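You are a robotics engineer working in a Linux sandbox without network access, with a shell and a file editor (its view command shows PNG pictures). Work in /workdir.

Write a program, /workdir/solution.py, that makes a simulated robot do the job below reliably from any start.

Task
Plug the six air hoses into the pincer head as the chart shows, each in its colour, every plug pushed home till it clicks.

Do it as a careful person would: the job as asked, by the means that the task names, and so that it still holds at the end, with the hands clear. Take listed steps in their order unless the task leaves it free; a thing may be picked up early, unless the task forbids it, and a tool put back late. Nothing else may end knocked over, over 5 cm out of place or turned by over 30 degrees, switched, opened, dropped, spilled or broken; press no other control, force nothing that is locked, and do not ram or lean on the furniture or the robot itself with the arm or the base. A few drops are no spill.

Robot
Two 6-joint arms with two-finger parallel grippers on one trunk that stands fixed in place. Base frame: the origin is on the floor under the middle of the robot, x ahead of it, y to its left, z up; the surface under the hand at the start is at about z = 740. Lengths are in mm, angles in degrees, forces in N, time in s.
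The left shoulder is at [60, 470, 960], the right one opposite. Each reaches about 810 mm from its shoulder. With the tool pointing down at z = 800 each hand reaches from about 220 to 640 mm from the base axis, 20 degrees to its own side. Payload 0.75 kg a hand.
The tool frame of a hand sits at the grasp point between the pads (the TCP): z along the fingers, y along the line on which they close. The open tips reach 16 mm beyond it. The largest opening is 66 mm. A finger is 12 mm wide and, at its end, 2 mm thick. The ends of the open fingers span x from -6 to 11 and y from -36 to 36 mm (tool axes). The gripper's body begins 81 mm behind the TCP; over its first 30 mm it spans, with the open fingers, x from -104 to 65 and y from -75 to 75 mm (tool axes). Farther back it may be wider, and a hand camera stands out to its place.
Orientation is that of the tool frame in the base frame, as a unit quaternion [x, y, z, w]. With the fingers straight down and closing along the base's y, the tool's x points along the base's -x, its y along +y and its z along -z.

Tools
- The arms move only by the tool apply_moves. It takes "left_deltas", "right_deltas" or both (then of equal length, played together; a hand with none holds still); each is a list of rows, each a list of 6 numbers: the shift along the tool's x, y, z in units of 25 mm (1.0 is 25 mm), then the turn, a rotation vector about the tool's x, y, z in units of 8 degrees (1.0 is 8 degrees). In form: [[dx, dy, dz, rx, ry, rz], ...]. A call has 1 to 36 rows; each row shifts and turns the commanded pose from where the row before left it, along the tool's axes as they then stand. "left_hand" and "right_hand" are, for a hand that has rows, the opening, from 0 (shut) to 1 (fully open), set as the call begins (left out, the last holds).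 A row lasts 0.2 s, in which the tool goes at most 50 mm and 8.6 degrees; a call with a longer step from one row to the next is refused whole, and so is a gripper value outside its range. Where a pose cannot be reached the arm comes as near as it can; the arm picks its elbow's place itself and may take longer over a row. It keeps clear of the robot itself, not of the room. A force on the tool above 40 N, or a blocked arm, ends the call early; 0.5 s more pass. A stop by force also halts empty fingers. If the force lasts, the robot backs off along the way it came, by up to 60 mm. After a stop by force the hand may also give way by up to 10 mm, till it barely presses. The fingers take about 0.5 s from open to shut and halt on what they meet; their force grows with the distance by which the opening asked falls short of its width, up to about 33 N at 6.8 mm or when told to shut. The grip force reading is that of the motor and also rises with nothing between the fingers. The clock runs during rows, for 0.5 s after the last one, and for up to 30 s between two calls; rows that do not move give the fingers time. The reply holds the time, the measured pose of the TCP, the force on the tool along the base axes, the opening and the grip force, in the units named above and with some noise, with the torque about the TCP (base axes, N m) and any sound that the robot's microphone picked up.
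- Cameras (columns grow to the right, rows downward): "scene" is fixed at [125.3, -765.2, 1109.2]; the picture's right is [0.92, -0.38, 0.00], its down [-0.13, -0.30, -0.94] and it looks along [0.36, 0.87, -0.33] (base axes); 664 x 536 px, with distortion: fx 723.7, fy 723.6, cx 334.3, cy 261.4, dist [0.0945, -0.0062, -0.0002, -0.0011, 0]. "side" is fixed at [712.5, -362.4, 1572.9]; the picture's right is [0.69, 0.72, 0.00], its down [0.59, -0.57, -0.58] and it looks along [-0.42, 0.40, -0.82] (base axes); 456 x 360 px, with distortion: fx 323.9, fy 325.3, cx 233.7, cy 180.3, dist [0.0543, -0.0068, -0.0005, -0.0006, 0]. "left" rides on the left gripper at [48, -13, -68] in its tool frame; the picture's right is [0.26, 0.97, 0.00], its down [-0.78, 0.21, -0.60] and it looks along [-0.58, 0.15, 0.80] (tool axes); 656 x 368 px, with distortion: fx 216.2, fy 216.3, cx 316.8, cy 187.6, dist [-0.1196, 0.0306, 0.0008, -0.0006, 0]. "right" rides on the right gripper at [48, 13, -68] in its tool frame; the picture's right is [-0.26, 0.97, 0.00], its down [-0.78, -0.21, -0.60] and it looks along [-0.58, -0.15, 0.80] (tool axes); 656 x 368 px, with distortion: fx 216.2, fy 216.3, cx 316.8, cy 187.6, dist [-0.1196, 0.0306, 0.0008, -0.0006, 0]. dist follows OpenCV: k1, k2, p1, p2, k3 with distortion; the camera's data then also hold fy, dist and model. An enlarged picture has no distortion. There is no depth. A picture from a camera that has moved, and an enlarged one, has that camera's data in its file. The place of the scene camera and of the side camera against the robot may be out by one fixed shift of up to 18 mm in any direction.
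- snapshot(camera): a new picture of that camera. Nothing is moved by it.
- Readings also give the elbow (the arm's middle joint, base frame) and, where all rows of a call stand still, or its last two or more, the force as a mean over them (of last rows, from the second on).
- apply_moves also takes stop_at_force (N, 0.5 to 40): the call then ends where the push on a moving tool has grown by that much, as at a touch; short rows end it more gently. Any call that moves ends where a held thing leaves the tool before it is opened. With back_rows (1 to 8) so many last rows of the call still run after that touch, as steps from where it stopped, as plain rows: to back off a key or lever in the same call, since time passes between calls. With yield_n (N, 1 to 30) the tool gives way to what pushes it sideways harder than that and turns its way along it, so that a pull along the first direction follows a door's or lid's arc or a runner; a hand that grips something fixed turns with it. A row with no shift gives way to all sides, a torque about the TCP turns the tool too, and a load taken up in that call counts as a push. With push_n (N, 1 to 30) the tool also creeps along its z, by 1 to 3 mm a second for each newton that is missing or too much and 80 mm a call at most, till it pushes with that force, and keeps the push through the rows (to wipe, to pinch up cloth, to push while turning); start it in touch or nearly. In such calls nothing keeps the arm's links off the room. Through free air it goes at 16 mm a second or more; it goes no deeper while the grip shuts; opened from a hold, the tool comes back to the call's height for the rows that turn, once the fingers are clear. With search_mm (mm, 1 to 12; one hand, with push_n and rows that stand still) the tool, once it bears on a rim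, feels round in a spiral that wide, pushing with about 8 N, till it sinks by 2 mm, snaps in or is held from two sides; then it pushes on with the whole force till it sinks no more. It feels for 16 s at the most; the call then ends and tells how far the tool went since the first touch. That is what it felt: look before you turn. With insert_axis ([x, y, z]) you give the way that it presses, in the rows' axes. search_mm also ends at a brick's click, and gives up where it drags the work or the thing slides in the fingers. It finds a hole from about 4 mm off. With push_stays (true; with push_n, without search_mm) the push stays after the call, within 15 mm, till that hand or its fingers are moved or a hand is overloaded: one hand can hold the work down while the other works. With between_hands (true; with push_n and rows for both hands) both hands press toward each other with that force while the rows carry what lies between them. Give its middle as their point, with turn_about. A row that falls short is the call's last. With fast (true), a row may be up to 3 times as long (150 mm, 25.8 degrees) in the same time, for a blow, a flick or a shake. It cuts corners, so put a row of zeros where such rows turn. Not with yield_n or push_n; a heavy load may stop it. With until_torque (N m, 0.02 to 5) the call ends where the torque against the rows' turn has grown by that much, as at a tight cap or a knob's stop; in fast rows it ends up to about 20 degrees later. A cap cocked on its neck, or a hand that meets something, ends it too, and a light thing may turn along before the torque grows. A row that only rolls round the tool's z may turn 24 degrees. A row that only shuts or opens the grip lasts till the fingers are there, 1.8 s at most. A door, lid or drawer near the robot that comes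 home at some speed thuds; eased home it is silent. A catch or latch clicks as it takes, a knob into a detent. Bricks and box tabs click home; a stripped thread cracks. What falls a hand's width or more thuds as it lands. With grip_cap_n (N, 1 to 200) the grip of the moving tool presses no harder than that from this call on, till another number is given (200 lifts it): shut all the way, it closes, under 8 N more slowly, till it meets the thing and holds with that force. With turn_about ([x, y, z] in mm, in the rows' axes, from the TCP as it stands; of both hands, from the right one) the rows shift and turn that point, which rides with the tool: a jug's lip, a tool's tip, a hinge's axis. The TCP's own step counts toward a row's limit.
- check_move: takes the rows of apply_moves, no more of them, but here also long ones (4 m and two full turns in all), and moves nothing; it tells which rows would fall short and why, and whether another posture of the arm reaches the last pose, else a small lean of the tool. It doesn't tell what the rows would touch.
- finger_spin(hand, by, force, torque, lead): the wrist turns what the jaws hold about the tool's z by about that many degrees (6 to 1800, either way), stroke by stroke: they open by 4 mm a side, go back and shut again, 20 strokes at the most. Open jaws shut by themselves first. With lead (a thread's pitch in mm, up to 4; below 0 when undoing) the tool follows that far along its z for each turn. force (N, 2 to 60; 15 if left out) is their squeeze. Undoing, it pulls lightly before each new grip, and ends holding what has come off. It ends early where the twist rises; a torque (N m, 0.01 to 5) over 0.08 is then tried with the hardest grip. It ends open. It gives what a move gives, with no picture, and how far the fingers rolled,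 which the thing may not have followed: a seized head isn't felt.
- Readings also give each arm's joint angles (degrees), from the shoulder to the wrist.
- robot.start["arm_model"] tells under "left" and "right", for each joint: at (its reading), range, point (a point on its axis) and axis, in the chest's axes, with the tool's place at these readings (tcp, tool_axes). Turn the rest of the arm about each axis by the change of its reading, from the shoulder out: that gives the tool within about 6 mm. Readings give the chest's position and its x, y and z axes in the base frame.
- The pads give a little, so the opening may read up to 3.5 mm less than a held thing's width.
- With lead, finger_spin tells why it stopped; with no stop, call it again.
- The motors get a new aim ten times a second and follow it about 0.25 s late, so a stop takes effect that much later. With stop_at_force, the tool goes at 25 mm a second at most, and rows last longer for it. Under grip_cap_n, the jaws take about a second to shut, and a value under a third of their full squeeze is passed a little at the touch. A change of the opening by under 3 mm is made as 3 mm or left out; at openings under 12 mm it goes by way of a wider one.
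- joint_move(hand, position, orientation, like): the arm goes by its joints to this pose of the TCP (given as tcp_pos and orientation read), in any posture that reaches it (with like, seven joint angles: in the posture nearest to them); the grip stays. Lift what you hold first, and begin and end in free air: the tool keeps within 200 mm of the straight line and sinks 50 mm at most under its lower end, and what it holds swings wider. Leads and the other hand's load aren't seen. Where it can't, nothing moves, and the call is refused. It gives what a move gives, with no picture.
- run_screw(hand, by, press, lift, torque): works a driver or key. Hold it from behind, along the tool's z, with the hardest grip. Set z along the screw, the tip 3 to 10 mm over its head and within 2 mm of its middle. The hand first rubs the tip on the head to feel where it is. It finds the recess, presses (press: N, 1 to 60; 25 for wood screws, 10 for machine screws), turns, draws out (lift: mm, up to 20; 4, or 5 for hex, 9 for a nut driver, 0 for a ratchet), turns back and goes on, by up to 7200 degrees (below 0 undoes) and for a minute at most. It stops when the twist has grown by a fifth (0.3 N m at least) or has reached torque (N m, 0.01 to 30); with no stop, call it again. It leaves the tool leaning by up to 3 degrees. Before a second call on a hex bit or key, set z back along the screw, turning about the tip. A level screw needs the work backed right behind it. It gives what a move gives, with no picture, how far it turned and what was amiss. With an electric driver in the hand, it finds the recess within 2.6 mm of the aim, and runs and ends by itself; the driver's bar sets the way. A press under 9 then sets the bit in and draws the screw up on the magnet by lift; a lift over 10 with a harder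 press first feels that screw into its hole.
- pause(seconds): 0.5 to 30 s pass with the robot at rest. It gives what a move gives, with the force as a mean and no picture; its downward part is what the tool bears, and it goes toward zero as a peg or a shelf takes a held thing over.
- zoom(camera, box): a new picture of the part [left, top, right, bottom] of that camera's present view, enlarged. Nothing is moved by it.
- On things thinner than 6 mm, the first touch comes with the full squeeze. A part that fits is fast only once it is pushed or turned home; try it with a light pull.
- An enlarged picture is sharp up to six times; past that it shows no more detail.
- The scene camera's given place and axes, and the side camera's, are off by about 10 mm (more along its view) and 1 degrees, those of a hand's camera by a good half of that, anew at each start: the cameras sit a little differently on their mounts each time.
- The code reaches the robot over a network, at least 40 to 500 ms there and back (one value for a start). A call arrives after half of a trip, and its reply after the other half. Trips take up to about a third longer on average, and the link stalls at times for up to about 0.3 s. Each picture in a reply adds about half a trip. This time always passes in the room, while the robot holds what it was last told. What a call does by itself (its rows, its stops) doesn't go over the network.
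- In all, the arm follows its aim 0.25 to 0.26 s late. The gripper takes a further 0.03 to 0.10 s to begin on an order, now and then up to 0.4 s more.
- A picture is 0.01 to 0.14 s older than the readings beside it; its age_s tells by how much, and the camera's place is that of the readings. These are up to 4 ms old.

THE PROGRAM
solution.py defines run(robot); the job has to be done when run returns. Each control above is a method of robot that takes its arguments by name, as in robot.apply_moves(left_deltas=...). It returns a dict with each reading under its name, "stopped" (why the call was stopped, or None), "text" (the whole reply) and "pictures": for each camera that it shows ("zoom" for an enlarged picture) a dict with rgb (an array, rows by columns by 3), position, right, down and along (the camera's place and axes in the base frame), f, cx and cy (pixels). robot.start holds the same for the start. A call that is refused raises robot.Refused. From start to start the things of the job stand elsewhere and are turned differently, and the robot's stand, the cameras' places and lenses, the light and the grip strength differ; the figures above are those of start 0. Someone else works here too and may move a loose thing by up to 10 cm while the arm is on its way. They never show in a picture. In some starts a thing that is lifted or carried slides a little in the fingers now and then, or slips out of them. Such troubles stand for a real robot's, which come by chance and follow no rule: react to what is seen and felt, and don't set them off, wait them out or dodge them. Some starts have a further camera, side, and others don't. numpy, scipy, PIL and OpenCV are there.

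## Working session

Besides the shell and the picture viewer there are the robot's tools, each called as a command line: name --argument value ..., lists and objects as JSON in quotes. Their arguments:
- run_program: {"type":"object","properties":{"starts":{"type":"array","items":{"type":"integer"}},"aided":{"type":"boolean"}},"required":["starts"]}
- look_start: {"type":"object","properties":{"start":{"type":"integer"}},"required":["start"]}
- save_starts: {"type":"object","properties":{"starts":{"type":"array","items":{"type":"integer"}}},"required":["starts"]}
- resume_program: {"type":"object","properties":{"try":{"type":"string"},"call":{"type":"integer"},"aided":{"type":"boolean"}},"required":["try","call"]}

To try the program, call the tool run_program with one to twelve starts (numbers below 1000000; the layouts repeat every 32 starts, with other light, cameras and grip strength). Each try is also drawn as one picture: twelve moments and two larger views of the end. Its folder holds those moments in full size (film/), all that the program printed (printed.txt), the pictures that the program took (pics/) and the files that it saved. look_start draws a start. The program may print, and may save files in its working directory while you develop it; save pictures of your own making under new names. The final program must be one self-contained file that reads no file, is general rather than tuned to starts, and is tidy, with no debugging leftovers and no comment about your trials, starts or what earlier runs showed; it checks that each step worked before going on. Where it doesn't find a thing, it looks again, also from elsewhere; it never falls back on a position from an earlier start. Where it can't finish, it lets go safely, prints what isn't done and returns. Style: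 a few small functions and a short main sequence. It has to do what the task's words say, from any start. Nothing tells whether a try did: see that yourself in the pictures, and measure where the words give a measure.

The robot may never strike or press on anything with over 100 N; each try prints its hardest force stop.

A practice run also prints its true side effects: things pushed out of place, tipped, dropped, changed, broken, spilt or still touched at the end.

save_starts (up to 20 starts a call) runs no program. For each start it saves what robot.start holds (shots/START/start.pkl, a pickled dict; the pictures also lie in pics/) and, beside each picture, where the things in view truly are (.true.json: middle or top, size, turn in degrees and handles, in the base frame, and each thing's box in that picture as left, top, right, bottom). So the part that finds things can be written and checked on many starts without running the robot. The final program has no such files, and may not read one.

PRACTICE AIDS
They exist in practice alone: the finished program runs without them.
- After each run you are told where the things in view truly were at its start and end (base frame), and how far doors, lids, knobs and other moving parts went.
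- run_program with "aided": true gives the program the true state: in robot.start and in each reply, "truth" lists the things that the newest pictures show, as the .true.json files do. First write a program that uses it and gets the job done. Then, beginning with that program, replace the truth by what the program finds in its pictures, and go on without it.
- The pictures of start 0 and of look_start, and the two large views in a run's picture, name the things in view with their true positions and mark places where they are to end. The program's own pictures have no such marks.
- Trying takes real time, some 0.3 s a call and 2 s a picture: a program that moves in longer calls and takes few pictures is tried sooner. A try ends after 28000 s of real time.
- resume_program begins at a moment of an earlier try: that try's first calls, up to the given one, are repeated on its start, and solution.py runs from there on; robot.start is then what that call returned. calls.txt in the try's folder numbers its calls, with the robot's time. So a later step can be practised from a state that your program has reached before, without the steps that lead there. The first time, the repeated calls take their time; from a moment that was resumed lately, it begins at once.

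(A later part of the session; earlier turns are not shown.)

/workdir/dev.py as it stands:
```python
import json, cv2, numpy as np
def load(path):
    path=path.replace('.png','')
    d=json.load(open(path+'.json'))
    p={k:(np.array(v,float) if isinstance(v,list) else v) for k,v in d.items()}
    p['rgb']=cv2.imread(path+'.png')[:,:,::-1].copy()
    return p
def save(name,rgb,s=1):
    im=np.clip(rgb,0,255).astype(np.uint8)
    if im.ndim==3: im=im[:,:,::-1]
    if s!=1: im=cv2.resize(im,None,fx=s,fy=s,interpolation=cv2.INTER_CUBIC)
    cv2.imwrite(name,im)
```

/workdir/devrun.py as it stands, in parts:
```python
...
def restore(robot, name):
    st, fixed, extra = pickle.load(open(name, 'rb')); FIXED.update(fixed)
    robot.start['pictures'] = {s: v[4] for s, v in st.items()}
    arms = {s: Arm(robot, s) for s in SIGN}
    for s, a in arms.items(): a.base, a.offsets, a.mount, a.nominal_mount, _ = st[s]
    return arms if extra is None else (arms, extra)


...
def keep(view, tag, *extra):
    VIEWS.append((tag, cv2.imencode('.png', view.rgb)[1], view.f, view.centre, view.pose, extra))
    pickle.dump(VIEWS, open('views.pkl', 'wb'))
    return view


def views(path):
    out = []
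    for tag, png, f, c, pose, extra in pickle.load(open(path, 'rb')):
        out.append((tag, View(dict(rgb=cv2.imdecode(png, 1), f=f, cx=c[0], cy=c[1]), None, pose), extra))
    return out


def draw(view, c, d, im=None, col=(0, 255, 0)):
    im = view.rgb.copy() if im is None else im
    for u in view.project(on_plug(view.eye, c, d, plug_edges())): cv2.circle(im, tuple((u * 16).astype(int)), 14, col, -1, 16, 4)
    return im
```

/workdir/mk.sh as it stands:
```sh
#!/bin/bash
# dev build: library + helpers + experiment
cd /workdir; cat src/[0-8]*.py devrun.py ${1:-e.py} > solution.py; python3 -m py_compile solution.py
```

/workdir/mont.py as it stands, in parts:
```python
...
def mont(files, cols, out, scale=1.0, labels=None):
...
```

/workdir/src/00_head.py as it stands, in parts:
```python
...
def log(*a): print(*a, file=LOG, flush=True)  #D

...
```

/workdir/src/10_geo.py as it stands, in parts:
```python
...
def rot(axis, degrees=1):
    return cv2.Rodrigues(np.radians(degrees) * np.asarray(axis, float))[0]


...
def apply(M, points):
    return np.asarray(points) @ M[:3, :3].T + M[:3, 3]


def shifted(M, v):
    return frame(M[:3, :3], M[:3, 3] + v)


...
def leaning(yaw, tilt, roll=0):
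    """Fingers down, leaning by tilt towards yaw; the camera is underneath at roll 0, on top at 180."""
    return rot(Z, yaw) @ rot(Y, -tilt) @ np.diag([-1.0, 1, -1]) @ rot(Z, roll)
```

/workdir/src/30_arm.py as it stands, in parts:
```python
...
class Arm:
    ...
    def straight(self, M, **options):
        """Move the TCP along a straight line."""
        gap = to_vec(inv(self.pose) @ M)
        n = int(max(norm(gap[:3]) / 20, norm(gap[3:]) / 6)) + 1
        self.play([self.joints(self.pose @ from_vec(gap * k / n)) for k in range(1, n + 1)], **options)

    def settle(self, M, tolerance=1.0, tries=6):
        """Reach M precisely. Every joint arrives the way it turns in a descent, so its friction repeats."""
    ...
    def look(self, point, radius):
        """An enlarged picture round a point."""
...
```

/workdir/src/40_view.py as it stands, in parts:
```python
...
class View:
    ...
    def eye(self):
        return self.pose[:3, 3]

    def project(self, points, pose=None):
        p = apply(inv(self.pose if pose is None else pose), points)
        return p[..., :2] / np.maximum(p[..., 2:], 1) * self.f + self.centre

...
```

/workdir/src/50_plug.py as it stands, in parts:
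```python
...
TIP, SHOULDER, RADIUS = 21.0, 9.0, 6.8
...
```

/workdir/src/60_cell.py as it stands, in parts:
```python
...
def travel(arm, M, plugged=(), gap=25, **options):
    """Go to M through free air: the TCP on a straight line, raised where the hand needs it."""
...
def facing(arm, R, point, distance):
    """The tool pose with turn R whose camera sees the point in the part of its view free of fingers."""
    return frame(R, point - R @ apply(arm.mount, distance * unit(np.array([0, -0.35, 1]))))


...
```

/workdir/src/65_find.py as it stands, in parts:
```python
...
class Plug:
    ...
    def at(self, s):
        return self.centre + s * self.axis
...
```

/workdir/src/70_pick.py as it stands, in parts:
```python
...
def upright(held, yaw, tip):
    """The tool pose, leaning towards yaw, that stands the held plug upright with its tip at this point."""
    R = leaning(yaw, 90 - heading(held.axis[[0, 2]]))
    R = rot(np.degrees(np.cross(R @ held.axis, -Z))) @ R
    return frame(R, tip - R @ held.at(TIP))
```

```bash
cd /workdir && cat src/40_view.py src/50_plug.py src/60_cell.py src/65_find.py src/70_pick.py
```

```text
# ---------------------------------------------------------------- pictures

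class View:
    """A picture and the pose of the camera that took it."""

    def __init__(self, picture, reading, pose):
        self.rgb, self.f = picture["rgb"], picture["f"]
        self.centre = np.array([picture["cx"], picture["cy"]])
        self.reading, self.pose = reading, pose
        self.smooth = cv2.GaussianBlur(self.rgb.astype(np.float32), (0, 0), 0.8)

    @property
    def eye(self):
        return self.pose[:3, 3]

    def project(self, points, pose=None):
        p = apply(inv(self.pose if pose is None else pose), points)
        return p[..., :2] / np.maximum(p[..., 2:], 1) * self.f + self.centre

    def rays(self, pixels):
        p = (np.asarray(pixels, float) - self.centre) / self.f
        return np.concatenate([p, np.ones_like(p[..., :1])], -1) @ self.pose[:3, :3].T

    def on_level(self, pixels, z):
        d = self.rays(pixels)
        return self.eye + d * (z - self.eye[2]) / d[..., 2:]

    def sample(self, pixels, image=None):
        """Colours (or another image) at these pixels; NaN outside the picture."""
        image = self.smooth if image is None else image
        u = pixels.reshape(-1, pixels.shape[-2], 2).astype(np.float32)
        parts = [cv2.remap(image, v, None, cv2.INTER_LINEAR, borderValue=(np.nan,) * 3)
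                 for v in np.array_split(u, len(u) // 30000 + 1)]
        return np.concatenate(parts).reshape(pixels.shape[:-1] + image.shape[2:])


def dark_spots(view, size=27):
    """Centres of small, dark, elliptical spots."""
    grey = cv2.GaussianBlur(view.rgb.astype(np.float32).max(2), (0, 0), 0.7)
    around = cv2.morphologyEx(grey, cv2.MORPH_CLOSE, cv2.getStructuringElement(cv2.MORPH_ELLIPSE, (size, size)))
    mask = ((grey < 0.68 * around) & (around > 50)).astype(np.uint8)
    spots = []
    for contour in cv2.findContours(mask, cv2.RETR_LIST, cv2.CHAIN_APPROX_NONE)[0]:
        if len(contour) >= 8:
            middle, (a, b), _ = cv2.fitEllipse(contour)
            if 0.3 * b < a and b < size and abs(cv2.contourArea(contour) / (np.pi * a * b / 4) - 1) < 0.1:
                spots.append(middle)
    return np.reshape(spots, (-1, 2))


def match_holes(view, camera, spots, index):
    """Refine the camera's pose in the head's frame, given the spot that shows each hole (-1: none)."""
    seen = index >= 0
    fit = least_squares(lambda v: (view.project(HOLES[seen], camera @ from_vec(v)) - spots[index[seen]]).ravel(),
                        np.zeros(6), loss="soft_l1", f_scale=0.4)
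    camera = camera @ from_vec(fit.x)
    gaps = norm(view.project(HOLES, camera)[:, None] - spots)
    return camera, np.where(gaps.min(1) < 1.5, gaps.argmin(1), -1)


def find_head(view):
    """The camera's pose in the head's frame from the pattern of the ports, or None."""
    spots = dark_spots(view)
    if len(spots) < 6:
        return None
    seen = view.on_level(spots, 0) @ [1, 1j, 0]
    model, matches = HOLES @ [1, 1j, 0], set()
    for a, b in zip(*np.triu_indices(len(model), 1)):
        scale = (seen - seen[:, None]) / (model[b] - model[a])
        for i, j in zip(*np.nonzero((abs(abs(scale) - 1) < 0.22) & (abs(np.angle(scale)) < 0.5))):
            gaps = abs((seen[i] + scale[i, j] * (model - model[a]))[:, None] - seen)
            matches.add((np.clip(1 - gaps.min(1) / 8, 0, 1).sum(), tuple(np.where(gaps.min(1) < 8, gaps.argmin(1), -1))))
    best, most = None, 5
    for index in list(dict.fromkeys(index for _, index in sorted(matches, reverse=True)))[:5]:
        camera, index = view.pose, np.array(index)
        for _ in range(2):
            if (index >= 0).sum() >= 5:
                camera, index = match_holes(view, camera, spots, index)
        found = index >= 0
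        if found.sum() > most and found[6:].sum() >= 2 and found[:6].sum() >= 2:
            best, most = camera, found.sum()
    return best


# ---------------------------------------------------------------- plugs

TINT = {"red": np.array([1.0, -0.7, -0.3]), "blue": np.array([-0.8, -0.1, 0.9])}
TIP, SHOULDER, RADIUS = 21.0, 9.0, 6.8
HUE, DARK, ANY = range(3)


def plug_edges():
    """Edges of a plug: along its axis, radius, place across it, outward step (along, radial), kind."""
    edges = []
    for t in np.linspace(-0.8, 0.8, 7):
        edges += [(s, RADIUS, t, out, 0, kind) for s, out, kind in ((-8, 1, HUE), (3, -1, DARK), (5, 1, DARK), (9, 1, ANY))]
    for t in (-1, 1):
        edges += [(s, RADIUS, t, 0, 1, HUE) for s in (-16.5, -15, -13, -11, -9.5)]
        edges += [(s, RADIUS + s + 18, t, -0.7, 0.7, HUE) for s in (-19, -20)]
        edges += [(s, RADIUS, t, 0, 1, DARK) for s in (3.7, 4.3)] + [(s, RADIUS, t, 0, 1, ANY) for s in (6, 7, 8)]
        edges += [(s, 2.95, t, 0, 1, ANY) for s in (12, 14, 16, 18)] + [(20, 2, t, 0.7, 0.7, ANY)]
    return np.array(edges, float)


def on_plug(eye, centre, axis, places):
    """Points on the side of the plug that faces the eye, for many poses at once."""
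    centre, axis = centre[..., None, :], axis[..., None, :]
    towards = eye - centre - ((eye - centre) * axis).sum(-1, keepdims=True) * axis
    s, r, t = places.T[:3, :, None]
    angle = np.arcsin(t) * (1 - 2 / np.pi * r / np.maximum(norm(towards)[..., None], 20))
    return centre + s * axis + r * (np.cos(angle) * unit(towards) + np.sin(angle) * np.cross(axis, unit(towards)))


def edge_strength(view, colour, centre, axis, width, edges=plug_edges()):
    """For each pose and edge, how clearly the picture shows it (about 0 to 1)."""
    step = np.c_[edges[:, 3:5], np.zeros(len(edges))] * width
    inner, outer = (view.sample(view.project(on_plug(view.eye, centre, axis, edges[:, :3] + k * step))) for k in (-1, 1))
    change = np.nan_to_num(inner - outer) / (np.nan_to_num(inner + outer).mean() / 2 + 5)
    return np.tanh(np.select([edges[:, 5] == HUE, edges[:, 5] == DARK],
                             [change @ TINT[colour] / 0.6, -change.mean(-1) / 0.6], norm(change) / 1.2))


def fit_plug(view, colour, centre, axis, spread, penalty, edges=plug_edges(), rounds=20):
    """Search round a guess for the pose whose edges show best. Gives centre, axis and a score."""
    random = np.random.default_rng(0)
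    mean, cov = np.r_[centre, axis], np.diag(np.square(np.repeat(spread, 3)))
    finest = max(0.25, 1.2 * norm(centre - view.eye) / view.f)
    for width in np.r_[np.geomspace(max(1.2, finest), finest, rounds - 4), [finest] * 4]:
        poses = random.multivariate_normal(mean, cov, 500)
        poses[0] = mean
        poses[:, 3:] = unit(poses[:, 3:])
        scores = edge_strength(view, colour, poses[:, :3], poses[:, 3:], width, edges).mean(1)
        best = np.argsort(penalty(poses[:, :3], poses[:, 3:]) - scores)[:40]
        mean = poses[best].mean(0)
        cov = 0.25 * cov + 0.9 * np.cov(poses[best].T)
    return mean[:3], unit(mean[3:]), scores[best].mean()


def find_hole(view, point):
    """Where the picture shows the port expected at point, and how much of its rim is in sight."""
    grid = np.arange(-4, 4.1, 0.2)
    middles = point + np.stack(np.meshgrid(grid, grid, [0]), -1).reshape(-1, 1, 3)
    rim = np.array([rot(Z, a) @ X for a in range(0, 360, 15)])
    inner, outer = (np.nan_to_num(view.sample(view.project(middles + r * rim)).min(-1)) for r in (2.9, 4.3))
    contrast = np.tanh((outer - inner) / (np.median(outer) + 5) / 0.3)
    score = contrast.mean(1)
    top = score > score.max() - 0.03
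    ray = unit(middles[top].mean((0, 1)) - view.eye)
    return view.eye + ray * (ray @ (point - view.eye)), (contrast[score.argmax()] > 0.25).mean()


# ---------------------------------------------------------------- moving about

def ground(points, plugged=(), margin=0):
    """Height of what stands under these points, the solids grown sideways by margin."""
    plugs = [(x - 7, x + 7, y - 7, y + 7, 31) for x, y, _ in (PORTS[name] for name in plugged)]
    boxes = np.vstack([BLOCKS, np.reshape(plugs, (-1, 5))])
    p = np.asarray(points)[..., None, :2]
    inside = ((p > boxes[:, [0, 2]] - margin) & (p < boxes[:, [1, 3]] + margin)).all(-1)
    return np.where(inside, boxes[:, 4], TABLE).max(-1)


def clearance(M, plugged=(), opening=24, margin=8, behind=np.inf):
    """Height of the hand above the things under it; parts ahead of tool z = behind are left out."""
    outline = hand_outline(opening)
    points = apply(M, outline[outline[:, 2] < behind])
    return (points[:, 2] - ground(points, plugged, margin)).min()


def travel(arm, M, plugged=(), gap=25, **options):
    """Go to M through free air: the TCP on a straight line, raised where the hand needs it."""
    q0, q1, p0 = arm.q, arm.joints(M), arm.pose[:3, 3]
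    n = int(max(norm(M[:3, 3] - p0) / 25, abs(q1 - q0).max() / 6)) + 2
    joints, line = np.linspace(q0, q1, n), np.linspace(p0, M[:3, 3], n)
    lack = [gap - clearance(arm.at(arm.with_wrist(q, p)), plugged, arm.width, 20) for q, p in zip(joints, line)]
    steps = abs(np.arange(n) - np.arange(n)[:, None])
    lift = np.clip((lack - 15.0 * np.maximum(steps - 1, 0)).max(1), 0, None)
    log('travel', n, 'lift', lift.max().round(), lift[0].round(), lift[-1].round())  #D
    path = [arm.with_wrist(q, p + up * Z) for q, p, up in zip(joints, line, lift)]
    arm.play(path[int(lift[0] < 1):] + [q1], **options)


def park(arm, plugged=()):
    travel(arm, arm.base @ frame(leaning(20 * arm.sign, 0), (300, -420 * arm.sign, 1000)), plugged, gap=60)


# ---------------------------------------------------------------- calibration

def locate_head(arms):
    """Find the head roughly and make it the origin for both arms. Gives the arm that saw it."""
    for side, x, y in (("left", 0, 40), ("right", 0, -40), ("left", 70, 110), ("right", 70, -110),
                       ("left", -60, 0), ("right", -60, 0)):
        arm = arms[side]
        travel(arm, frame(leaning(20 * arm.sign, 10), (x, y, 170)), opening=66, still=3)
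        view = arm.zoom([100, 0, 540, 250])
        camera = find_head(view)
        if camera is not None:
            change = camera @ inv(view.pose)
            for each in arms.values():
                each.base = frame(rot(Z, heading(change[:2, 0])), change[:3, 3] * [1, 1, 0]) @ each.base
            return arm
        park(arm)
    raise Trouble("the pincer head was not found")


def facing(arm, R, point, distance):
    """The tool pose with turn R whose camera sees the point in the part of its view free of fingers."""
    return frame(R, point - R @ apply(arm.mount, distance * unit(np.array([0, -0.35, 1]))))


def calibrate(arm):
    """Look at the ports from many sides; fit the arm's base, joint offsets and camera mount to that."""
    sightings = []
    for yaw, tilt, roll in ((-30, 5, 0), (0, 30, 0), (0, 0, 0), (20, -20, 0), (50, 10, 0), (80, 30, 0), (90, 0, 0),
                            (110, 15, 0), (130, 25, 0), (130, 10, 180), (130, 40, 180), (100, 20, 180),
                            (95, 45, 180), (70, 40, 180), (0, 45, 180), (-10, 25, 180)):
        poses = [facing(arm, leaning(yaw * arm.sign, tilt, roll), np.array([x, y * arm.sign, 0]), distance)
                 for x, y, distance in ((50, -10, 190), (40, -40, 170), (40, -60, 210), (30, -70, 160), (0, -100, 190))]
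        poses = [M for M in poses if arm.room(M) > 3 and clearance(M, (), 66, 30) > 50]
        if poses:
            travel(arm, poses[0], gap=55, opening=66, still=3)
            view = arm.zoom([110, 0, 530, 236])
            sightings.append((view.reading, find_head(view)))
    log('sight', [int(c is not None) for r, c in sightings])  #D
    sightings = [(reading, camera) for reading, camera in sightings if camera is not None]
    if len(sightings) < 4:
        raise Trouble(f"the {arm.side} hand's camera did not see the head often enough")

    def residuals(x):
        gaps = [to_vec(inv(from_vec(x[:6]) @ arm.base @ forward(arm.side, reading + x[6:12])
                           @ arm.nominal_mount @ from_vec(x[12:])) @ camera) for reading, camera in sightings]
        likely = [30, 30, 5, 0.5, 0.5, 5] + [1, 1, 1, 2, 2, 2] + [6, 6, 8, 0.8, 0.8, 0.8]
        return np.r_[np.ravel(np.multiply(gaps, [5, 5, 5, 20, 20, 20])), x / likely]

    fit = least_squares(residuals, np.zeros(18), loss="soft_l1", f_scale=2)
    x = fit.x
    arm.base, arm.offsets, arm.mount = from_vec(x[:6]) @ arm.base, x[6:12], arm.nominal_mount @ from_vec(x[12:])
    log('cal', arm.side, len(sightings), inv(arm.base)[:3, 3], x, 'res %.2f %.2f' % (np.median(abs(fit.fun[:-18])) / 5, abs(fit.fun[:-18]).max() / 5))  #D


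def set_up(arms):
    for arm in arms.values():
        park(arm)
    first = locate_head(arms)
    for arm in sorted(arms.values(), key=lambda a: a is not first):
        calibrate(arm)
        park(arm)


# ---------------------------------------------------------------- finding loose plugs

class Plug:
    def __init__(self, colour, centre, axis, score):
        self.colour, self.centre, self.axis, self.score = colour, centre, axis, score

    def at(self, s):
        return self.centre + s * self.axis
    def __repr__(self): return f'{self.colour}{self.centre}h{heading(self.axis):.0f}p{np.degrees(np.arcsin(self.axis[2])):.0f}s{self.score:.2f}'  #D


def sleeve_spots(view, colour):
    """Pixels where there is a patch of this colour as thick as a plug's sleeve."""
    scale = view.f / (view.eye[2] - TABLE)
    tint = np.clip(view.smooth @ TINT[colour] / np.percentile(view.smooth, 75), 0, None).astype(np.float32)
    disc = lambda mm: cv2.getStructuringElement(cv2.MORPH_ELLIPSE, (int(mm * scale) | 1,) * 2)
    thick = cv2.morphologyEx(tint, cv2.MORPH_OPEN, disc(6))
    patch = cv2.GaussianBlur(thick - cv2.morphologyEx(thick, cv2.MORPH_OPEN, disc(24)), (0, 0), 2 * scale)
    rows, columns = np.nonzero((patch == cv2.dilate(patch, disc(16))) & (patch > 0.06))
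    return np.c_[columns, rows][np.argsort(-patch[rows, columns])[:14]]


def resting(centres, axes):
    """A mild penalty for poses in which a plug would not lie flat on what is under it."""
    return 0.03 * np.tanh(abs(centres[:, 2] - ground(centres) - RADIUS) / 4) + 0.03 * np.tanh(abs(axes[:, 2]) / 0.1)


def plug_at(view, colour, pixel):
    """The best lying plug whose sleeve is at this pixel."""
    sleeves = [view.on_level(pixel, level + RADIUS) for level in (0, -35, TABLE)]
    sleeve = next((p for p in sleeves if ground(p, (), 3) + RADIUS >= p[2] - 1), sleeves[-1])
    poses = np.array([np.r_[sleeve + rot(Z, a) @ [13.5 + along, across, 0], rot(Z, a) @ X]
                      for a in range(0, 360, 12) for along in (-3, -1.5, 0, 1.5, 3) for across in (-2, 0, 2)])
    best = poses[edge_strength(view, colour, poses[:, :3], poses[:, 3:], 1.3).mean(1).argmax()]
    return Plug(colour, *fit_plug(view, colour, best[:3], best[3:], (1.5, 0.1), resting, rounds=10))


# ---------------------------------------------------------------- picking

GRIP_AT, GRIP_DEPTH, OPENING = -5.0, 11.5, 26


def grasp_pose(plug, lean, bank, roll):
    """The tool leans by lean towards the plug's tip and is banked about the plug's axis."""
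    pitch = np.degrees(np.arcsin(plug.axis[2]))
    R = rot(plug.axis, bank) @ leaning(heading(plug.axis), lean + pitch, roll)
    return frame(R, plug.at(GRIP_AT) - GRIP_DEPTH * R[:, 2])


def in_hand(arm, plug):
    """Measure the held plug anew. It is given and returned in the tool frame."""
    view = arm.look(apply(arm.pose, plug.centre), 46)
    return measure_held(view, arm, plug), view


def measure_held(view, arm, plug):
    tool = arm.at(view.reading + arm.offsets)
    between_pads = lambda centres, axes: ((apply(inv(tool), centres)[:, 1] / 8) ** 2 + (axes @ tool[:3, 1] / 0.3) ** 2)
    fits = [fit_plug(view, plug.colour, apply(tool, plug.centre), tool[:3, :3] @ plug.axis, spread, between_pads)
            for spread in ((1, 0.03), (2.5, 0.1), (4, 0.2))]
    centre, axis, score = max(fits, key=lambda fit: fit[2])
    plug = Plug(plug.colour, apply(inv(tool), centre), axis @ tool[:3, :3], score)
    log('held', plug.centre, 'tip', plug.at(TIP), 'ang %.1f %.1f' % (heading(plug.axis[[0, 2]]), np.degrees(plug.axis[1])), [round(f[2], 2) for f in fits])  #D
    keep(view, 'held', plug.colour, centre, axis)  #D
    return plug


def pick(arm, plug, style, plugged):
    travel(arm, shifted(grasp_pose(plug, *style), 30 * Z), plugged, gap=15, opening=OPENING, still=3)
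    view = arm.look(plug.centre, 50)
    plug = Plug(plug.colour, *fit_plug(view, plug.colour, plug.centre, plug.axis, (3, 0.1), resting))
    log('near', plug); keep(view, 'near', plug.colour, plug.centre, plug.axis)  #D
    M = grasp_pose(plug, *style)
    arm.settle(shifted(M, 16 * Z), 1.3)
    arm.straight(M, step=5)
    arm.play([], opening=0, still=5)
    held = Plug(plug.colour, apply(inv(arm.pose), plug.centre), plug.axis @ arm.pose[:3, :3], 1)
    log('expect', held.centre, held.at(TIP))  #D
    in_hand(arm, held)  #D
    arm.straight(shifted(arm.pose, 50 * Z), step=15, still=2)
    return in_hand(arm, held)[0]


def upright(held, yaw, tip):
    """The tool pose, leaning towards yaw, that stands the held plug upright with its tip at this point."""
    R = leaning(yaw, 90 - heading(held.axis[[0, 2]]))
    R = rot(np.degrees(np.cross(R @ held.axis, -Z))) @ R
    return frame(R, tip - R @ held.at(TIP))
```

resume_program --try "016_start6" --call 92 --aided true

```text
start 6: the program ran to its end; ended at 657 s after 183 calls; force stops 1, the hardest at 41 N; side effects: wh plug2a is still touched; wh red hose2 is still touched; picture: runs/017_start6/film.png
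truly, at the start (base frame, mm): blue air hose middle [341.0, 289.0, 743.0]; blue hose plug middle [280.0, 208.0, 747.0], turned -25.0 degrees; blue hose plug middle [320.0, 190.0, 747.0], turned -24.0 degrees; red air hose middle [413.0, 308.0, 743.0]; red hose plug middle [376.0, 214.0, 747.0], turned -8.0 degrees; red hose plug middle [420.0, 207.0, 747.0], turned 172.0 degrees; red air hose middle [531.0, 245.0, 743.0]; red hose plug middle [472.0, 164.0, 747.0], turned -23.0 degrees; red hose plug middle [512.0, 146.0, 747.0], turned 156.0 degrees; red air hose middle [255.0, -331.0, 743.0]; red hose plug middle [254.0, -230.0, 747.0], turned 166.0 degrees; red hose plug middle [298.0, -239.0, 747.0], turned 167.0 degrees; blue air hose middle [409.0, -411.0, 743.0]; blue hose plug middle [382.0, -314.0, 747.0], turned 172.0 degrees; blue hose plug middle [426.0, -311.0, 747.0], turned 3.0 degrees; blue air hose middle [527.0, -355.0, 743.0]
truly, at the end (base frame, mm): blue air hose middle [341.0, 289.0, 743.0]; blue hose plug middle [280.0, 208.0, 747.0], turned -25.0 degrees; blue hose plug middle [320.0, 190.0, 747.0], turned -24.0 degrees; red air hose middle [413.0, 308.0, 743.0]; red hose plug middle [376.0, 214.0, 747.0], turned -8.0 degrees; red hose plug middle [420.0, 207.0, 747.0], turned 172.0 degrees; red air hose middle [479.0, 19.0, 835.0]; red hose plug middle [399.0, -39.0, 809.0], turned 100.0 degrees; red hose plug middle [515.0, 108.0, 751.0], turned -161.0 degrees; red air hose middle [255.0, -331.0, 743.0]; red hose plug middle [254.0, -230.0, 747.0], turned 166.0 degrees; red hose plug middle [298.0, -239.0, 747.0], turned 167.0 degrees; blue air hose middle [409.0, -411.0, 743.0]; blue hose plug middle [382.0, -314.0, 747.0], turned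 172.0 degrees; blue hose plug middle [426.0, -311.0, 747.0], turned 3.0 degrees; blue air hose middle [527.0, -355.0, 743.0]
```

```bash
cd /workdir && grep -E "TRY|held" runs/017_start6/log.txt; tail -45 runs/017_start6/log.txt
```

```text
TRY [1.1 1.1 2.8] [-0.8  1.3 -2.4] [-1.   3.4  4.4]
TRY [-0.5  0.6  2. ] [-0.1  0.  -0.7] [ 1.5 -0.2  4. ]
TRY [-0.3  0.4  2.3] [-0.2 -0.4 -0.9] [0.6 0.7 4.6]
TRY [1.3 0.4 3.3] [ 1.  -0.5 -0.8] [-1.2  2.6  5.4]
TRY [ 0.6 -1.4  3.5] [ 0.9 -1.6 -0.8] [-0.7  2.1  4.9]
TRY [ 0.4 -1.2  4.4] [ 0.3 -1.4 -1. ] [-2.9  4.3  5.9]
held [-0.  -1.1 17.3] tip [15.  -0.8 32. ] ang 44.2 0.6 [np.float64(0.29), np.float64(0.34), np.float64(0.37)]
TRY [ 0.8 -0.2  4.5] [-1.  -0.3 -2.9] [-1.2  1.5  3.1]
TRY [-1.2 -0.1  2. ] [-1.5 -0.1 -2.9] [-0.4  1.3  2.9]
TRY [-1.  -0.5  2.7] [-1.7 -0.9 -1.8] [-0.6  2.1  4.5]
TRY [-0.2 -0.1  1.8] [-0.5  0.1 -2.5] [0.8 1.2 3.9]
TRY [ 0.3 -0.5  2.8] [-0.6  0.2 -3.6] [-0.5  3.1  4.1]
TRY [-0.7  1.8  2.3] [-0.8  1.6 -3.2] [-0.5  1.3  3.3]
held [-3.2 -0.1 22.5] tip [11.3 -0.  37.6] ang 46.1 0.2 [np.float64(0.31), np.float64(0.38), np.float64(0.39)]
TRY [1.6 1.9 2. ] [ 0.6  1.9 -3.3] [0.  0.5 3.1]
TRY [ 1.7 -1.8  3.4] [ 1.2 -1.6 -3.3] [ 1.4 -0.6  2.2]
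TRY [-1.1  0.5  2.9] [-1.5  0.4 -3.4] [0.4 1.  3.4]
TRY [-0.6 -0.9  2.8] [-0.9 -0.7 -3.6] [-0.9  2.2  2.2]
TRY [-0.5  0.6  2.2] [-1.   0.5 -3.9] [0.3 0.4 2.3]
TRY [0.8 1.1 3.6] [ 0.5  1.7 -3.9] [ 0.4 -0.7  2.2]
held [-4.6  0.2 24.7] tip [ 9.2  0.2 40.5] ang 49.0 -0.1 [np.float64(0.41), np.float64(0.42), np.float64(0.41)]
TRY [-0.3  1.   2.1] [-0.9  1.1 -4. ] [ 1.  -1.2  2.2]
TRY [ 0.1 -2.1  2.5] [-1.  -2.2 -3. ] [-1.   1.5  1.7]
TRY [1.2 0.7 4.2] [ 0.5  1.4 -4.8] [-1.2  2.2  3. ]
TRY [0.3 0.  2.6] [-0.1  0.1 -3.5] [ 0.9 -1.1  2.2]
TRY [-0.3 -0.   2.5] [-0.7 -0.1 -3.4] [0.1 0.1 2.2]
TRY [0.1 0.4 2.1] [-0.1  0.5 -2.8] [ 1.1 -0.5  2.2]
held [-4.7  0.2 25. ] tip [ 9.2 -0.3 40.7] ang 48.5 -1.4 [np.float64(0.41), np.float64(0.41), np.float64(0.41)]
TRY [-1.4  0.1  2.7] [-1.8 -0.  -3.4] [ 1.2 -1.   2.1]
TRY [-0.4  1.3  1. ] [-1.7  1.9 -4.5] [-1.4  2.   2.3]
TRY [-1.3  0.5  2.8] [-1.   1.  -3.7] [ 0.9 -0.3  2. ]
TRY [-0.9 -0.4  2.2] [-2.  -0.4 -4.8] [-0.8  2.   2.8]
TRY [1.2 1.6 1.7] [-0.2  2.1 -4.8] [-0.5  1.3  2.6]
TRY [ 1.2 -0.6  3.4] [ 1. -0. -4.] [ 1.3 -1.1  1.9]
held [-4.8  0.4 26.6] tip [10.9 -0.6 40.4] ang 41.3 -2.7 [np.float64(0.4), np.float64(0.4), np.float64(0.4)]
TRY [ 2.  -2.4  6.6] [ 1.4 -1.7 -4.7] [ 0.9 -0.1  2.2]
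TRY [ 1.  -0.   3.2] [ 0.6  0.  -4.1] [ 1.  -0.1  2.2]
TRY [ 1.3 -0.9  2.5] [ 0.9 -0.7 -2.1] [ 0.9 -0.5  2.1]
TRY [-0.3  0.6  3.1] [-0.6  1.1 -4.8] [-0.1  0.6  2.6]
TRY [0.2 0.2 3. ] [-1.   1.1 -5.1] [-0.6  0.9  2.3]
TRY [-1.4  0.4  2.1] [-2.   0.8 -3.8] [-0.2  0.9  2.5]
held [-5.4  0.5 27.4] tip [10.2 -0.4 41.4] ang 41.8 -2.5 [np.float64(0.35), np.float64(0.36), np.float64(0.37)]
   l 565.1 p [68.6 22.  53.9] e [ 2.1 -1.8 16.6] F [0.3 1.8 1.2] q [  46   42   84   69   33 -100] w 12.4 
   l 567.5 p [67.  23.3 38. ] e [ 0.5 -0.4  0.6] F [ 1.4 -0.6  1.6] q [  46   44   84   71   32 -101] w 12.4 
   l 569.8 p [66.6 23.3 30.7] e [-0.3  0.  -0.6] F [ 1.  -0.1  2.2] q [  46   45   84   72   32 -103] w 12.4 
TRY [ 1.  -0.   3.2] [ 0.6  0.  -4.1] [ 1.  -0.1  2.2]
   l 571.7 p [64.4 25.6 32.3] e [ -2.2   2.3 -16.4] F [ 4.6 -5.1 -4.5] q [  46   44   84   69   32 -100] w 12.4 
   l 574.2 p [69.  20.5 53.2] e [ 2.1 -2.1 15.9] F [ 1.  -0.6  2.1] q [  46   42   83   69   33 -101] w 12.4 
   l 576.6 p [67.2 22.2 37.4] e [ 0.3 -0.4  0.1] F [ 0.8 -0.2  1.4] q [  46   44   83   69   32 -100] w 12.4 
   l 578.8 p [66.9 22.4 32.8] e [-0.4  0.2  1.4] F [ 0.9 -0.5  2.1] q [  46   45   83   70   32 -102] w 12.4 
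TRY [ 1.3 -0.9  2.5] [ 0.9 -0.7 -2.1] [ 0.9 -0.5  2.1]
   l 580.5 p [64.4 24.7 33.7] e [ -2.5   2.3 -17. ] F [ 5.5 -4.3 -4.8] q [ 46  44  83  68  33 -99] w 12.4 
   l 582.9 p [67.3 21.2 53.5] e [ 2.  -2.4 16.2] F [ 1.7 -0.7  1.5] q [  46   42   84   69   33 -100] w 12.4 
   l 585.2 p [65.6 23.7 38. ] e [0.3 0.2 0.6] F [ 1.5 -0.7  1.9] q [  46   44   84   70   32 -101] w 12.4 
   l 587.6 p [65.5 24.2 30.1] e [-0.2  0.4 -1.3] F [-0.1  0.6  2.6] q [  46   44   84   71   32 -102] w 12.4 
TRY [-0.3  0.6  3.1] [-0.6  1.1 -4.8] [-0.1  0.6  2.6]
   l 589.4 p [63.  26.2 32.3] e [ -2.5   2.  -15.8] F [ 4.6 -4.6 -4.6] q [ 46  44  84  68  33 -99] w 12.4 
   l 591.9 p [70.1 22.5 54.1] e [ 3.2 -1.9 16.7] F [ 1.3 -0.2  2.8] q [  46   42   84   70   32 -101] w 12.4 
   l 594.3 p [66.1 23.5 37.8] e [-0.7 -0.9  0.4] F [ 1.1 -0.5  1.1] q [  46   44   84   70   32 -101] w 12.4 
   l 596.6 p [65.2 24.3 29.8] e [-0.9  0.8 -1.5] F [-0.6  0.9  2.3] q [  46   45   84   72   32 -103] w 12.4 
TRY [0.2 0.2 3. ] [-1.   1.1 -5.1] [-0.6  0.9  2.3]
   l 598.4 p [63.3 26.2 32. ] e [ -1.9   1.9 -15.8] F [ 4.5 -3.6 -5.4] q [  46   44   84   69   33 -100] w 12.4 
   l 601.0 p [68.  21.1 53.5] e [ 2.8 -2.  16.2] F [0.7 0.4 2.4] q [  46   42   84   70   32 -101] w 12.4 
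   l 603.4 p [64.5 23.4 37.1] e [-0.6  0.3 -0.3] F [-1.1  1.   2. ] q [  46   44   84   70   32 -101] w 12.4 
   l 605.5 p [64.1 23.7 31.2] e [-0.5  0.3 -0.2] F [-0.2  0.9  2.5] q [  46   44   84   70   32 -101] w 12.4 
TRY [-1.4  0.4  2.1] [-2.   0.8 -3.8] [-0.2  0.9  2.5]
   l 607.4 p [62.1 25.7 32.9] e [ -2.    2.  -16.3] F [ 3.4 -4.1 -4.9] q [ 46  44  84  68  32 -98] w 12.4 
held [-5.4  0.5 27.4] tip [10.2 -0.4 41.4] ang 41.8 -2.5 [np.float64(0.35), np.float64(0.36), np.float64(0.37)]
travel 32 lift 4.0 0.0 4.0
   r 616.8 p [  61.3 -191.3  -17. ] e [ 1.3 -1.3  3. ] F [-3.3 -1.2  3.1] q [  42   30  137 -151   36  170] w 0.0 
   r 619.2 p [  61.6 -194.7  -21.6] e [ 1.6 -4.7 -1.6] F [-2.2 -1.9  3.7] q [  42   31  137 -152   36  172] w 0.0 
   r 621.5 p [  60.5 -190.3  -20. ] e [ 0.5 -0.3  0. ] F [-2.4 -2.7  3. ] q [  42   31  137 -152   36  172] w 0.0 
[  60.1 -190.4  -24.3] [-1.9 -2.   4. ] None
[  60.9 -189.1  -24.7] [-10.6  -7.6  16.5] None
[  61.5 -188.7  -24.7] [-19.5 -12.9  29.3] None
[  61.5 -188.6  -24.7] [-13.1 -16.2  25.1] None
[  62.2 -188.4  -24.9] [-21.3  -7.2  27.2] None
[  62.7 -188.2  -24.7] [-3.1  0.9  1. ] stopped in row 4 (right hand): the force on the tool passed its limit at 41 N (the readings are from after the stop); the commanded pose is now the measured one
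[  64.5 -186.7  -18.6] [ 0.6  0.2 -4.7] None
[  62.4 -188.6  -19.2] [1.4 2.  0.9] None
[  66.5 -185.3  -16.9] [-2.  -1.9  1.6] None
[  67.2 -193.7  -18.7] [ 1.3  1.1 -0.7] None
[  63.8 -177.5  -16. ] [0.8 0.7 1. ] None
[  69.5 -183.6  -12.1] [1.  1.1 1. ] None
[  61.6 -185.6  -21.7] [0.8 1.2 0.2] None
[  62.9 -188.1  -21.3] [ 0.  -1.5 -0.1] None
[  63.  -187.8  -20.7] [-0.1 -0.7 -0.5] None
```

```bash
cd /workdir && cat lib.py show.py mont.py; cat > t.py <<'E'
from lib import *
ims=[]
for p,idx in (('runs/016_start6/views.pkl',None),('runs/017_start6/views.pkl',[0,2])):
    V=views(p)
    for i,(tag,v,e) in enumerate(V):
        if idx is not None and i not in idx: continue
        print(p,i,tag,v.rgb.shape,v.f)
        if tag=='held': ims.append(draw(v,e[1],e[2]))
ims=[ims[i] for i in (0,1,2,-2,-1)]
ims=[cv2.resize(i,(820,460)) for i in ims]+[np.zeros((460,820,3),np.uint8)]
cv2.imwrite('v/a.png',np.vstack([np.hstack(ims[i:i+2]) for i in (0,2,4)])[...,::-1])
E
python3 t.py
```

```text
import glob,os
exec(''.join(open(f).read() for f in sorted(glob.glob('/workdir/src/[0-8]*.py'))).replace("open('log.txt', 'a')","open('/dev/null','w')")+open('/workdir/devrun.py').read())
from dev import load,save
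import sys,glob
from mont import mont
d=sorted(glob.glob('runs/*'))[-1] if sys.argv[1]=='-' else glob.glob('runs/'+sys.argv[1]+'*')[0]
f=[x for x in sorted(glob.glob(d+'/pics/*.png')) if '/000_' not in x]
f=eval('f['+sys.argv[2]+']') if len(sys.argv)>2 else f
cols=int(sys.argv[3]) if len(sys.argv)>3 else 4
mont(f,cols,'v/a.png',min(1,3/cols),[x.split('/')[-1][:3] for x in f]); print(d,len(f))
import sys, cv2, numpy as np
def mont(files, cols, out, scale=1.0, labels=None):
    ims=[cv2.imread(f) if isinstance(f,str) else f for f in files]
    h=max(i.shape[0] for i in ims); w=max(i.shape[1] for i in ims)
    rows=(len(ims)+cols-1)//cols
    M=np.zeros((rows*h,cols*w,3),np.uint8)
    for k,i in enumerate(ims):
        i=i.copy()
        if labels: cv2.putText(i,str(labels[k]),(5,20),0,0.7,(0,255,255),2)
        M[k//cols*h:k//cols*h+i.shape[0],k%cols*w:k%cols*w+i.shape[1]]=i
    if scale!=1: M=cv2.resize(M,None,fx=scale,fy=scale,interpolation=cv2.INTER_AREA if scale<1 else cv2.INTER_CUBIC)
    cv2.imwrite(out,M)
runs/016_start6/views.pkl 0 near (373, 656, 3) 829.6
runs/016_start6/views.pkl 1 held (373, 656, 3) 702.5
runs/016_start6/views.pkl 2 held (373, 656, 3) 702.5
runs/016_start6/views.pkl 3 held (373, 656, 3) 507.4
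runs/016_start6/views.pkl 4 held (373, 656, 3) 503.7
runs/016_start6/views.pkl 5 held (373, 656, 3) 699.0
runs/017_start6/views.pkl 0 held (373, 656, 3) 699.0
runs/017_start6/views.pkl 2 held (373, 656, 3) 770.7
```

View /workdir/v/a.png

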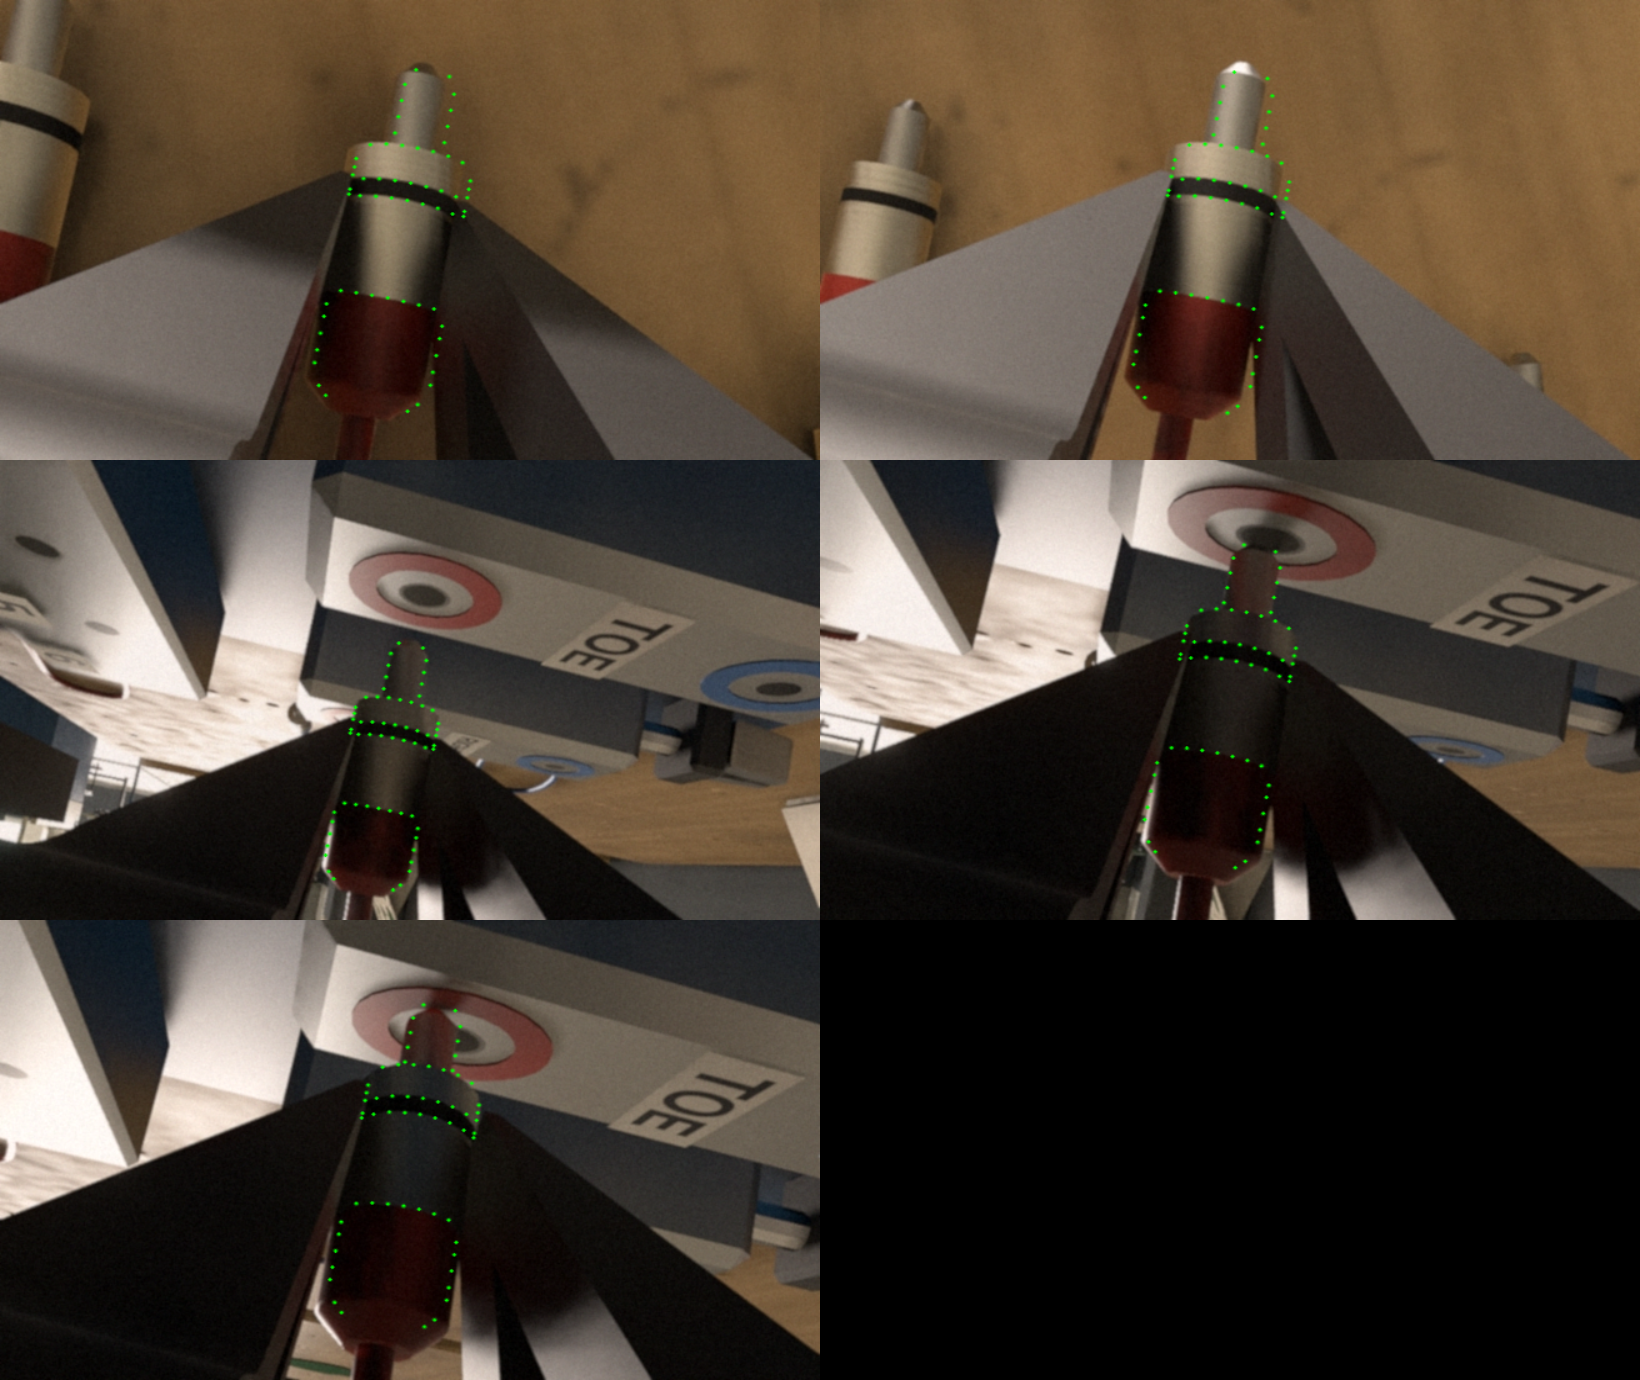

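```bash
cd /workdir && cat > e.py <<'E'


def run(robot):
    arms, (c, d, hole) = restore(robot, '/workdir/runs/016_start6/st2.pkl'); arm = arms['left']; eye = arms['right']
    log('c', c, d, hole)
    c = c + [0.7, -1.0, -1.3]
    held = Plug('red', c, d, 1)
    travel(eye, facing(eye, leaning(15, 42, 0), hole + 10 * Z, 160), opening=66, still=3)
    tip = lambda: apply(arm.pose, held.at(TIP)) - hole
    def both(tag):
        keep(arm.look(apply(arm.pose, held.at(8)), 40), tag + 'o', arm.pose); keep(eye.look(hole + 10 * Z, 40), tag + 'e', arm.pose)
    both('s')
    for k, off in enumerate([(0, 0), (0, 0), (1, 0), (-1, 0), (0, 1), (0, -1), (0, 2), (0, -2)]):
        arm.settle(upright(held, -90, hole + np.r_[off, 0] + 2.5 * Z), 0.8, 4)
        a = tip(); M = arm.pose
        arm.straight(shifted(M, -(a[2] + 4) * Z), step=1.5, still=2)
        b = tip(); log('TRY', a, b, arm.force); both(str(k))
        arm.straight(shifted(arm.pose, 22 * Z), step=6)
E
./mk.sh
```

```text
(no output)
```

resume_program --try "016_start6" --call 92 --aided true

```text
start 6: the program ran to its end; ended at 352 s after 59 calls; force stops 0; side effects: wh plug2a is still touched; picture: runs/018_start6/film.png
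truly, at the start (base frame, mm): blue air hose middle [341.0, 289.0, 743.0]; blue hose plug middle [280.0, 208.0, 747.0], turned -25.0 degrees; blue hose plug middle [320.0, 190.0, 747.0], turned -24.0 degrees; red air hose middle [413.0, 308.0, 743.0]; red hose plug middle [376.0, 214.0, 747.0], turned -8.0 degrees; red hose plug middle [420.0, 207.0, 747.0], turned 172.0 degrees; red air hose middle [531.0, 245.0, 743.0]; red hose plug middle [472.0, 164.0, 747.0], turned -23.0 degrees; red hose plug middle [512.0, 146.0, 747.0], turned 156.0 degrees; red air hose middle [255.0, -331.0, 743.0]; red hose plug middle [254.0, -230.0, 747.0], turned 166.0 degrees; red hose plug middle [298.0, -239.0, 747.0], turned 167.0 degrees; blue air hose middle [409.0, -411.0, 743.0]; blue hose plug middle [382.0, -314.0, 747.0], turned 172.0 degrees; blue hose plug middle [426.0, -311.0, 747.0], turned 3.0 degrees; blue air hose middle [527.0, -355.0, 743.0]
truly, at the end (base frame, mm): blue air hose middle [341.0, 289.0, 743.0]; blue hose plug middle [280.0, 208.0, 747.0], turned -25.0 degrees; blue hose plug middle [320.0, 190.0, 747.0], turned -24.0 degrees; red air hose middle [413.0, 308.0, 743.0]; red hose plug middle [376.0, 214.0, 747.0], turned -8.0 degrees; red hose plug middle [420.0, 207.0, 747.0], turned 172.0 degrees; red air hose middle [487.0, 1.0, 833.0]; red hose plug middle [404.0, -54.0, 805.0], turned 99.0 degrees; red hose plug middle [519.0, 104.0, 754.0], turned -143.0 degrees; red air hose middle [255.0, -331.0, 743.0]; red hose plug middle [254.0, -230.0, 747.0], turned 166.0 degrees; red hose plug middle [298.0, -239.0, 747.0], turned 167.0 degrees; blue air hose middle [409.0, -411.0, 743.0]; blue hose plug middle [382.0, -314.0, 747.0], turned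 172.0 degrees; blue hose plug middle [426.0, -311.0, 747.0], turned 3.0 degrees; blue air hose middle [527.0, -355.0, 743.0]
```

```bash
cd /workdir && grep -E "TRY|^c " runs/018_start6/log.txt; cat > t.py <<'E'
from lib import *
V=views('runs/018_start6/views.pkl')
c,d,hole=pickle.load(open('runs/016_start6/st2.pkl','rb'))[2]; c=c+[0.7,-1,-1.3]
ims=[]
for tag,v,e in V:
    M=e[0]; im=draw(v,apply(M,c),M[:3,:3]@d)
    for u in v.project(hole+3.6*np.array([rot(Z,a)@X for a in range(0,360,30)])): cv2.circle(im,tuple((u*16).astype(int)),12,(255,255,0),-1,16,4)
    u=v.project(hole+6*Z).astype(int); u=np.clip(u,[110,100],[656-110,im.shape[0]-100])
    ims.append(cv2.resize(im[u[1]-100:u[1]+100,u[0]-110:u[0]+110],None,fx=1.25,fy=1.25,interpolation=cv2.INTER_CUBIC)[...,::-1])
from mont import mont
mont(ims,6,'v/a.png',1,[t for t,_,_ in V])
E
python3 t.py
```

```text
c [ 2.3 -1.2 14.1] [ 0.7 -0.   0.7] [67.1  0.   0. ]
TRY [-0.2  0.2  1.5] [-1.1  0.2 -1.1] [-1.3  3.7  5.2]
TRY [ 0.2 -0.6  1.7] [-0.1 -1.1 -0.1] [-1.6  3.1  4.9]
TRY [ 0.8 -0.3  3. ] [ 0.9 -0.8 -0.5] [-0.4  2.   5. ]
TRY [0.1 0.3 3.5] [-0.3  0.3 -1.4] [-0.9  3.6  5.6]
TRY [0.4 1.4 2.2] [-0.4  0.8 -1.4] [-0.7  2.8  6. ]
TRY [-0.3 -1.4  2.2] [ 0.  -2.  -0.5] [-1.   1.9  3.8]
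TRY [-0.1  2.6  2.2] [-0.4  2.1 -1.9] [-0.   2.   4.3]
TRY [ 0.2 -2.5  1.5] [ 0.5 -2.9 -0.4] [-0.2  1.2  3.9]
```

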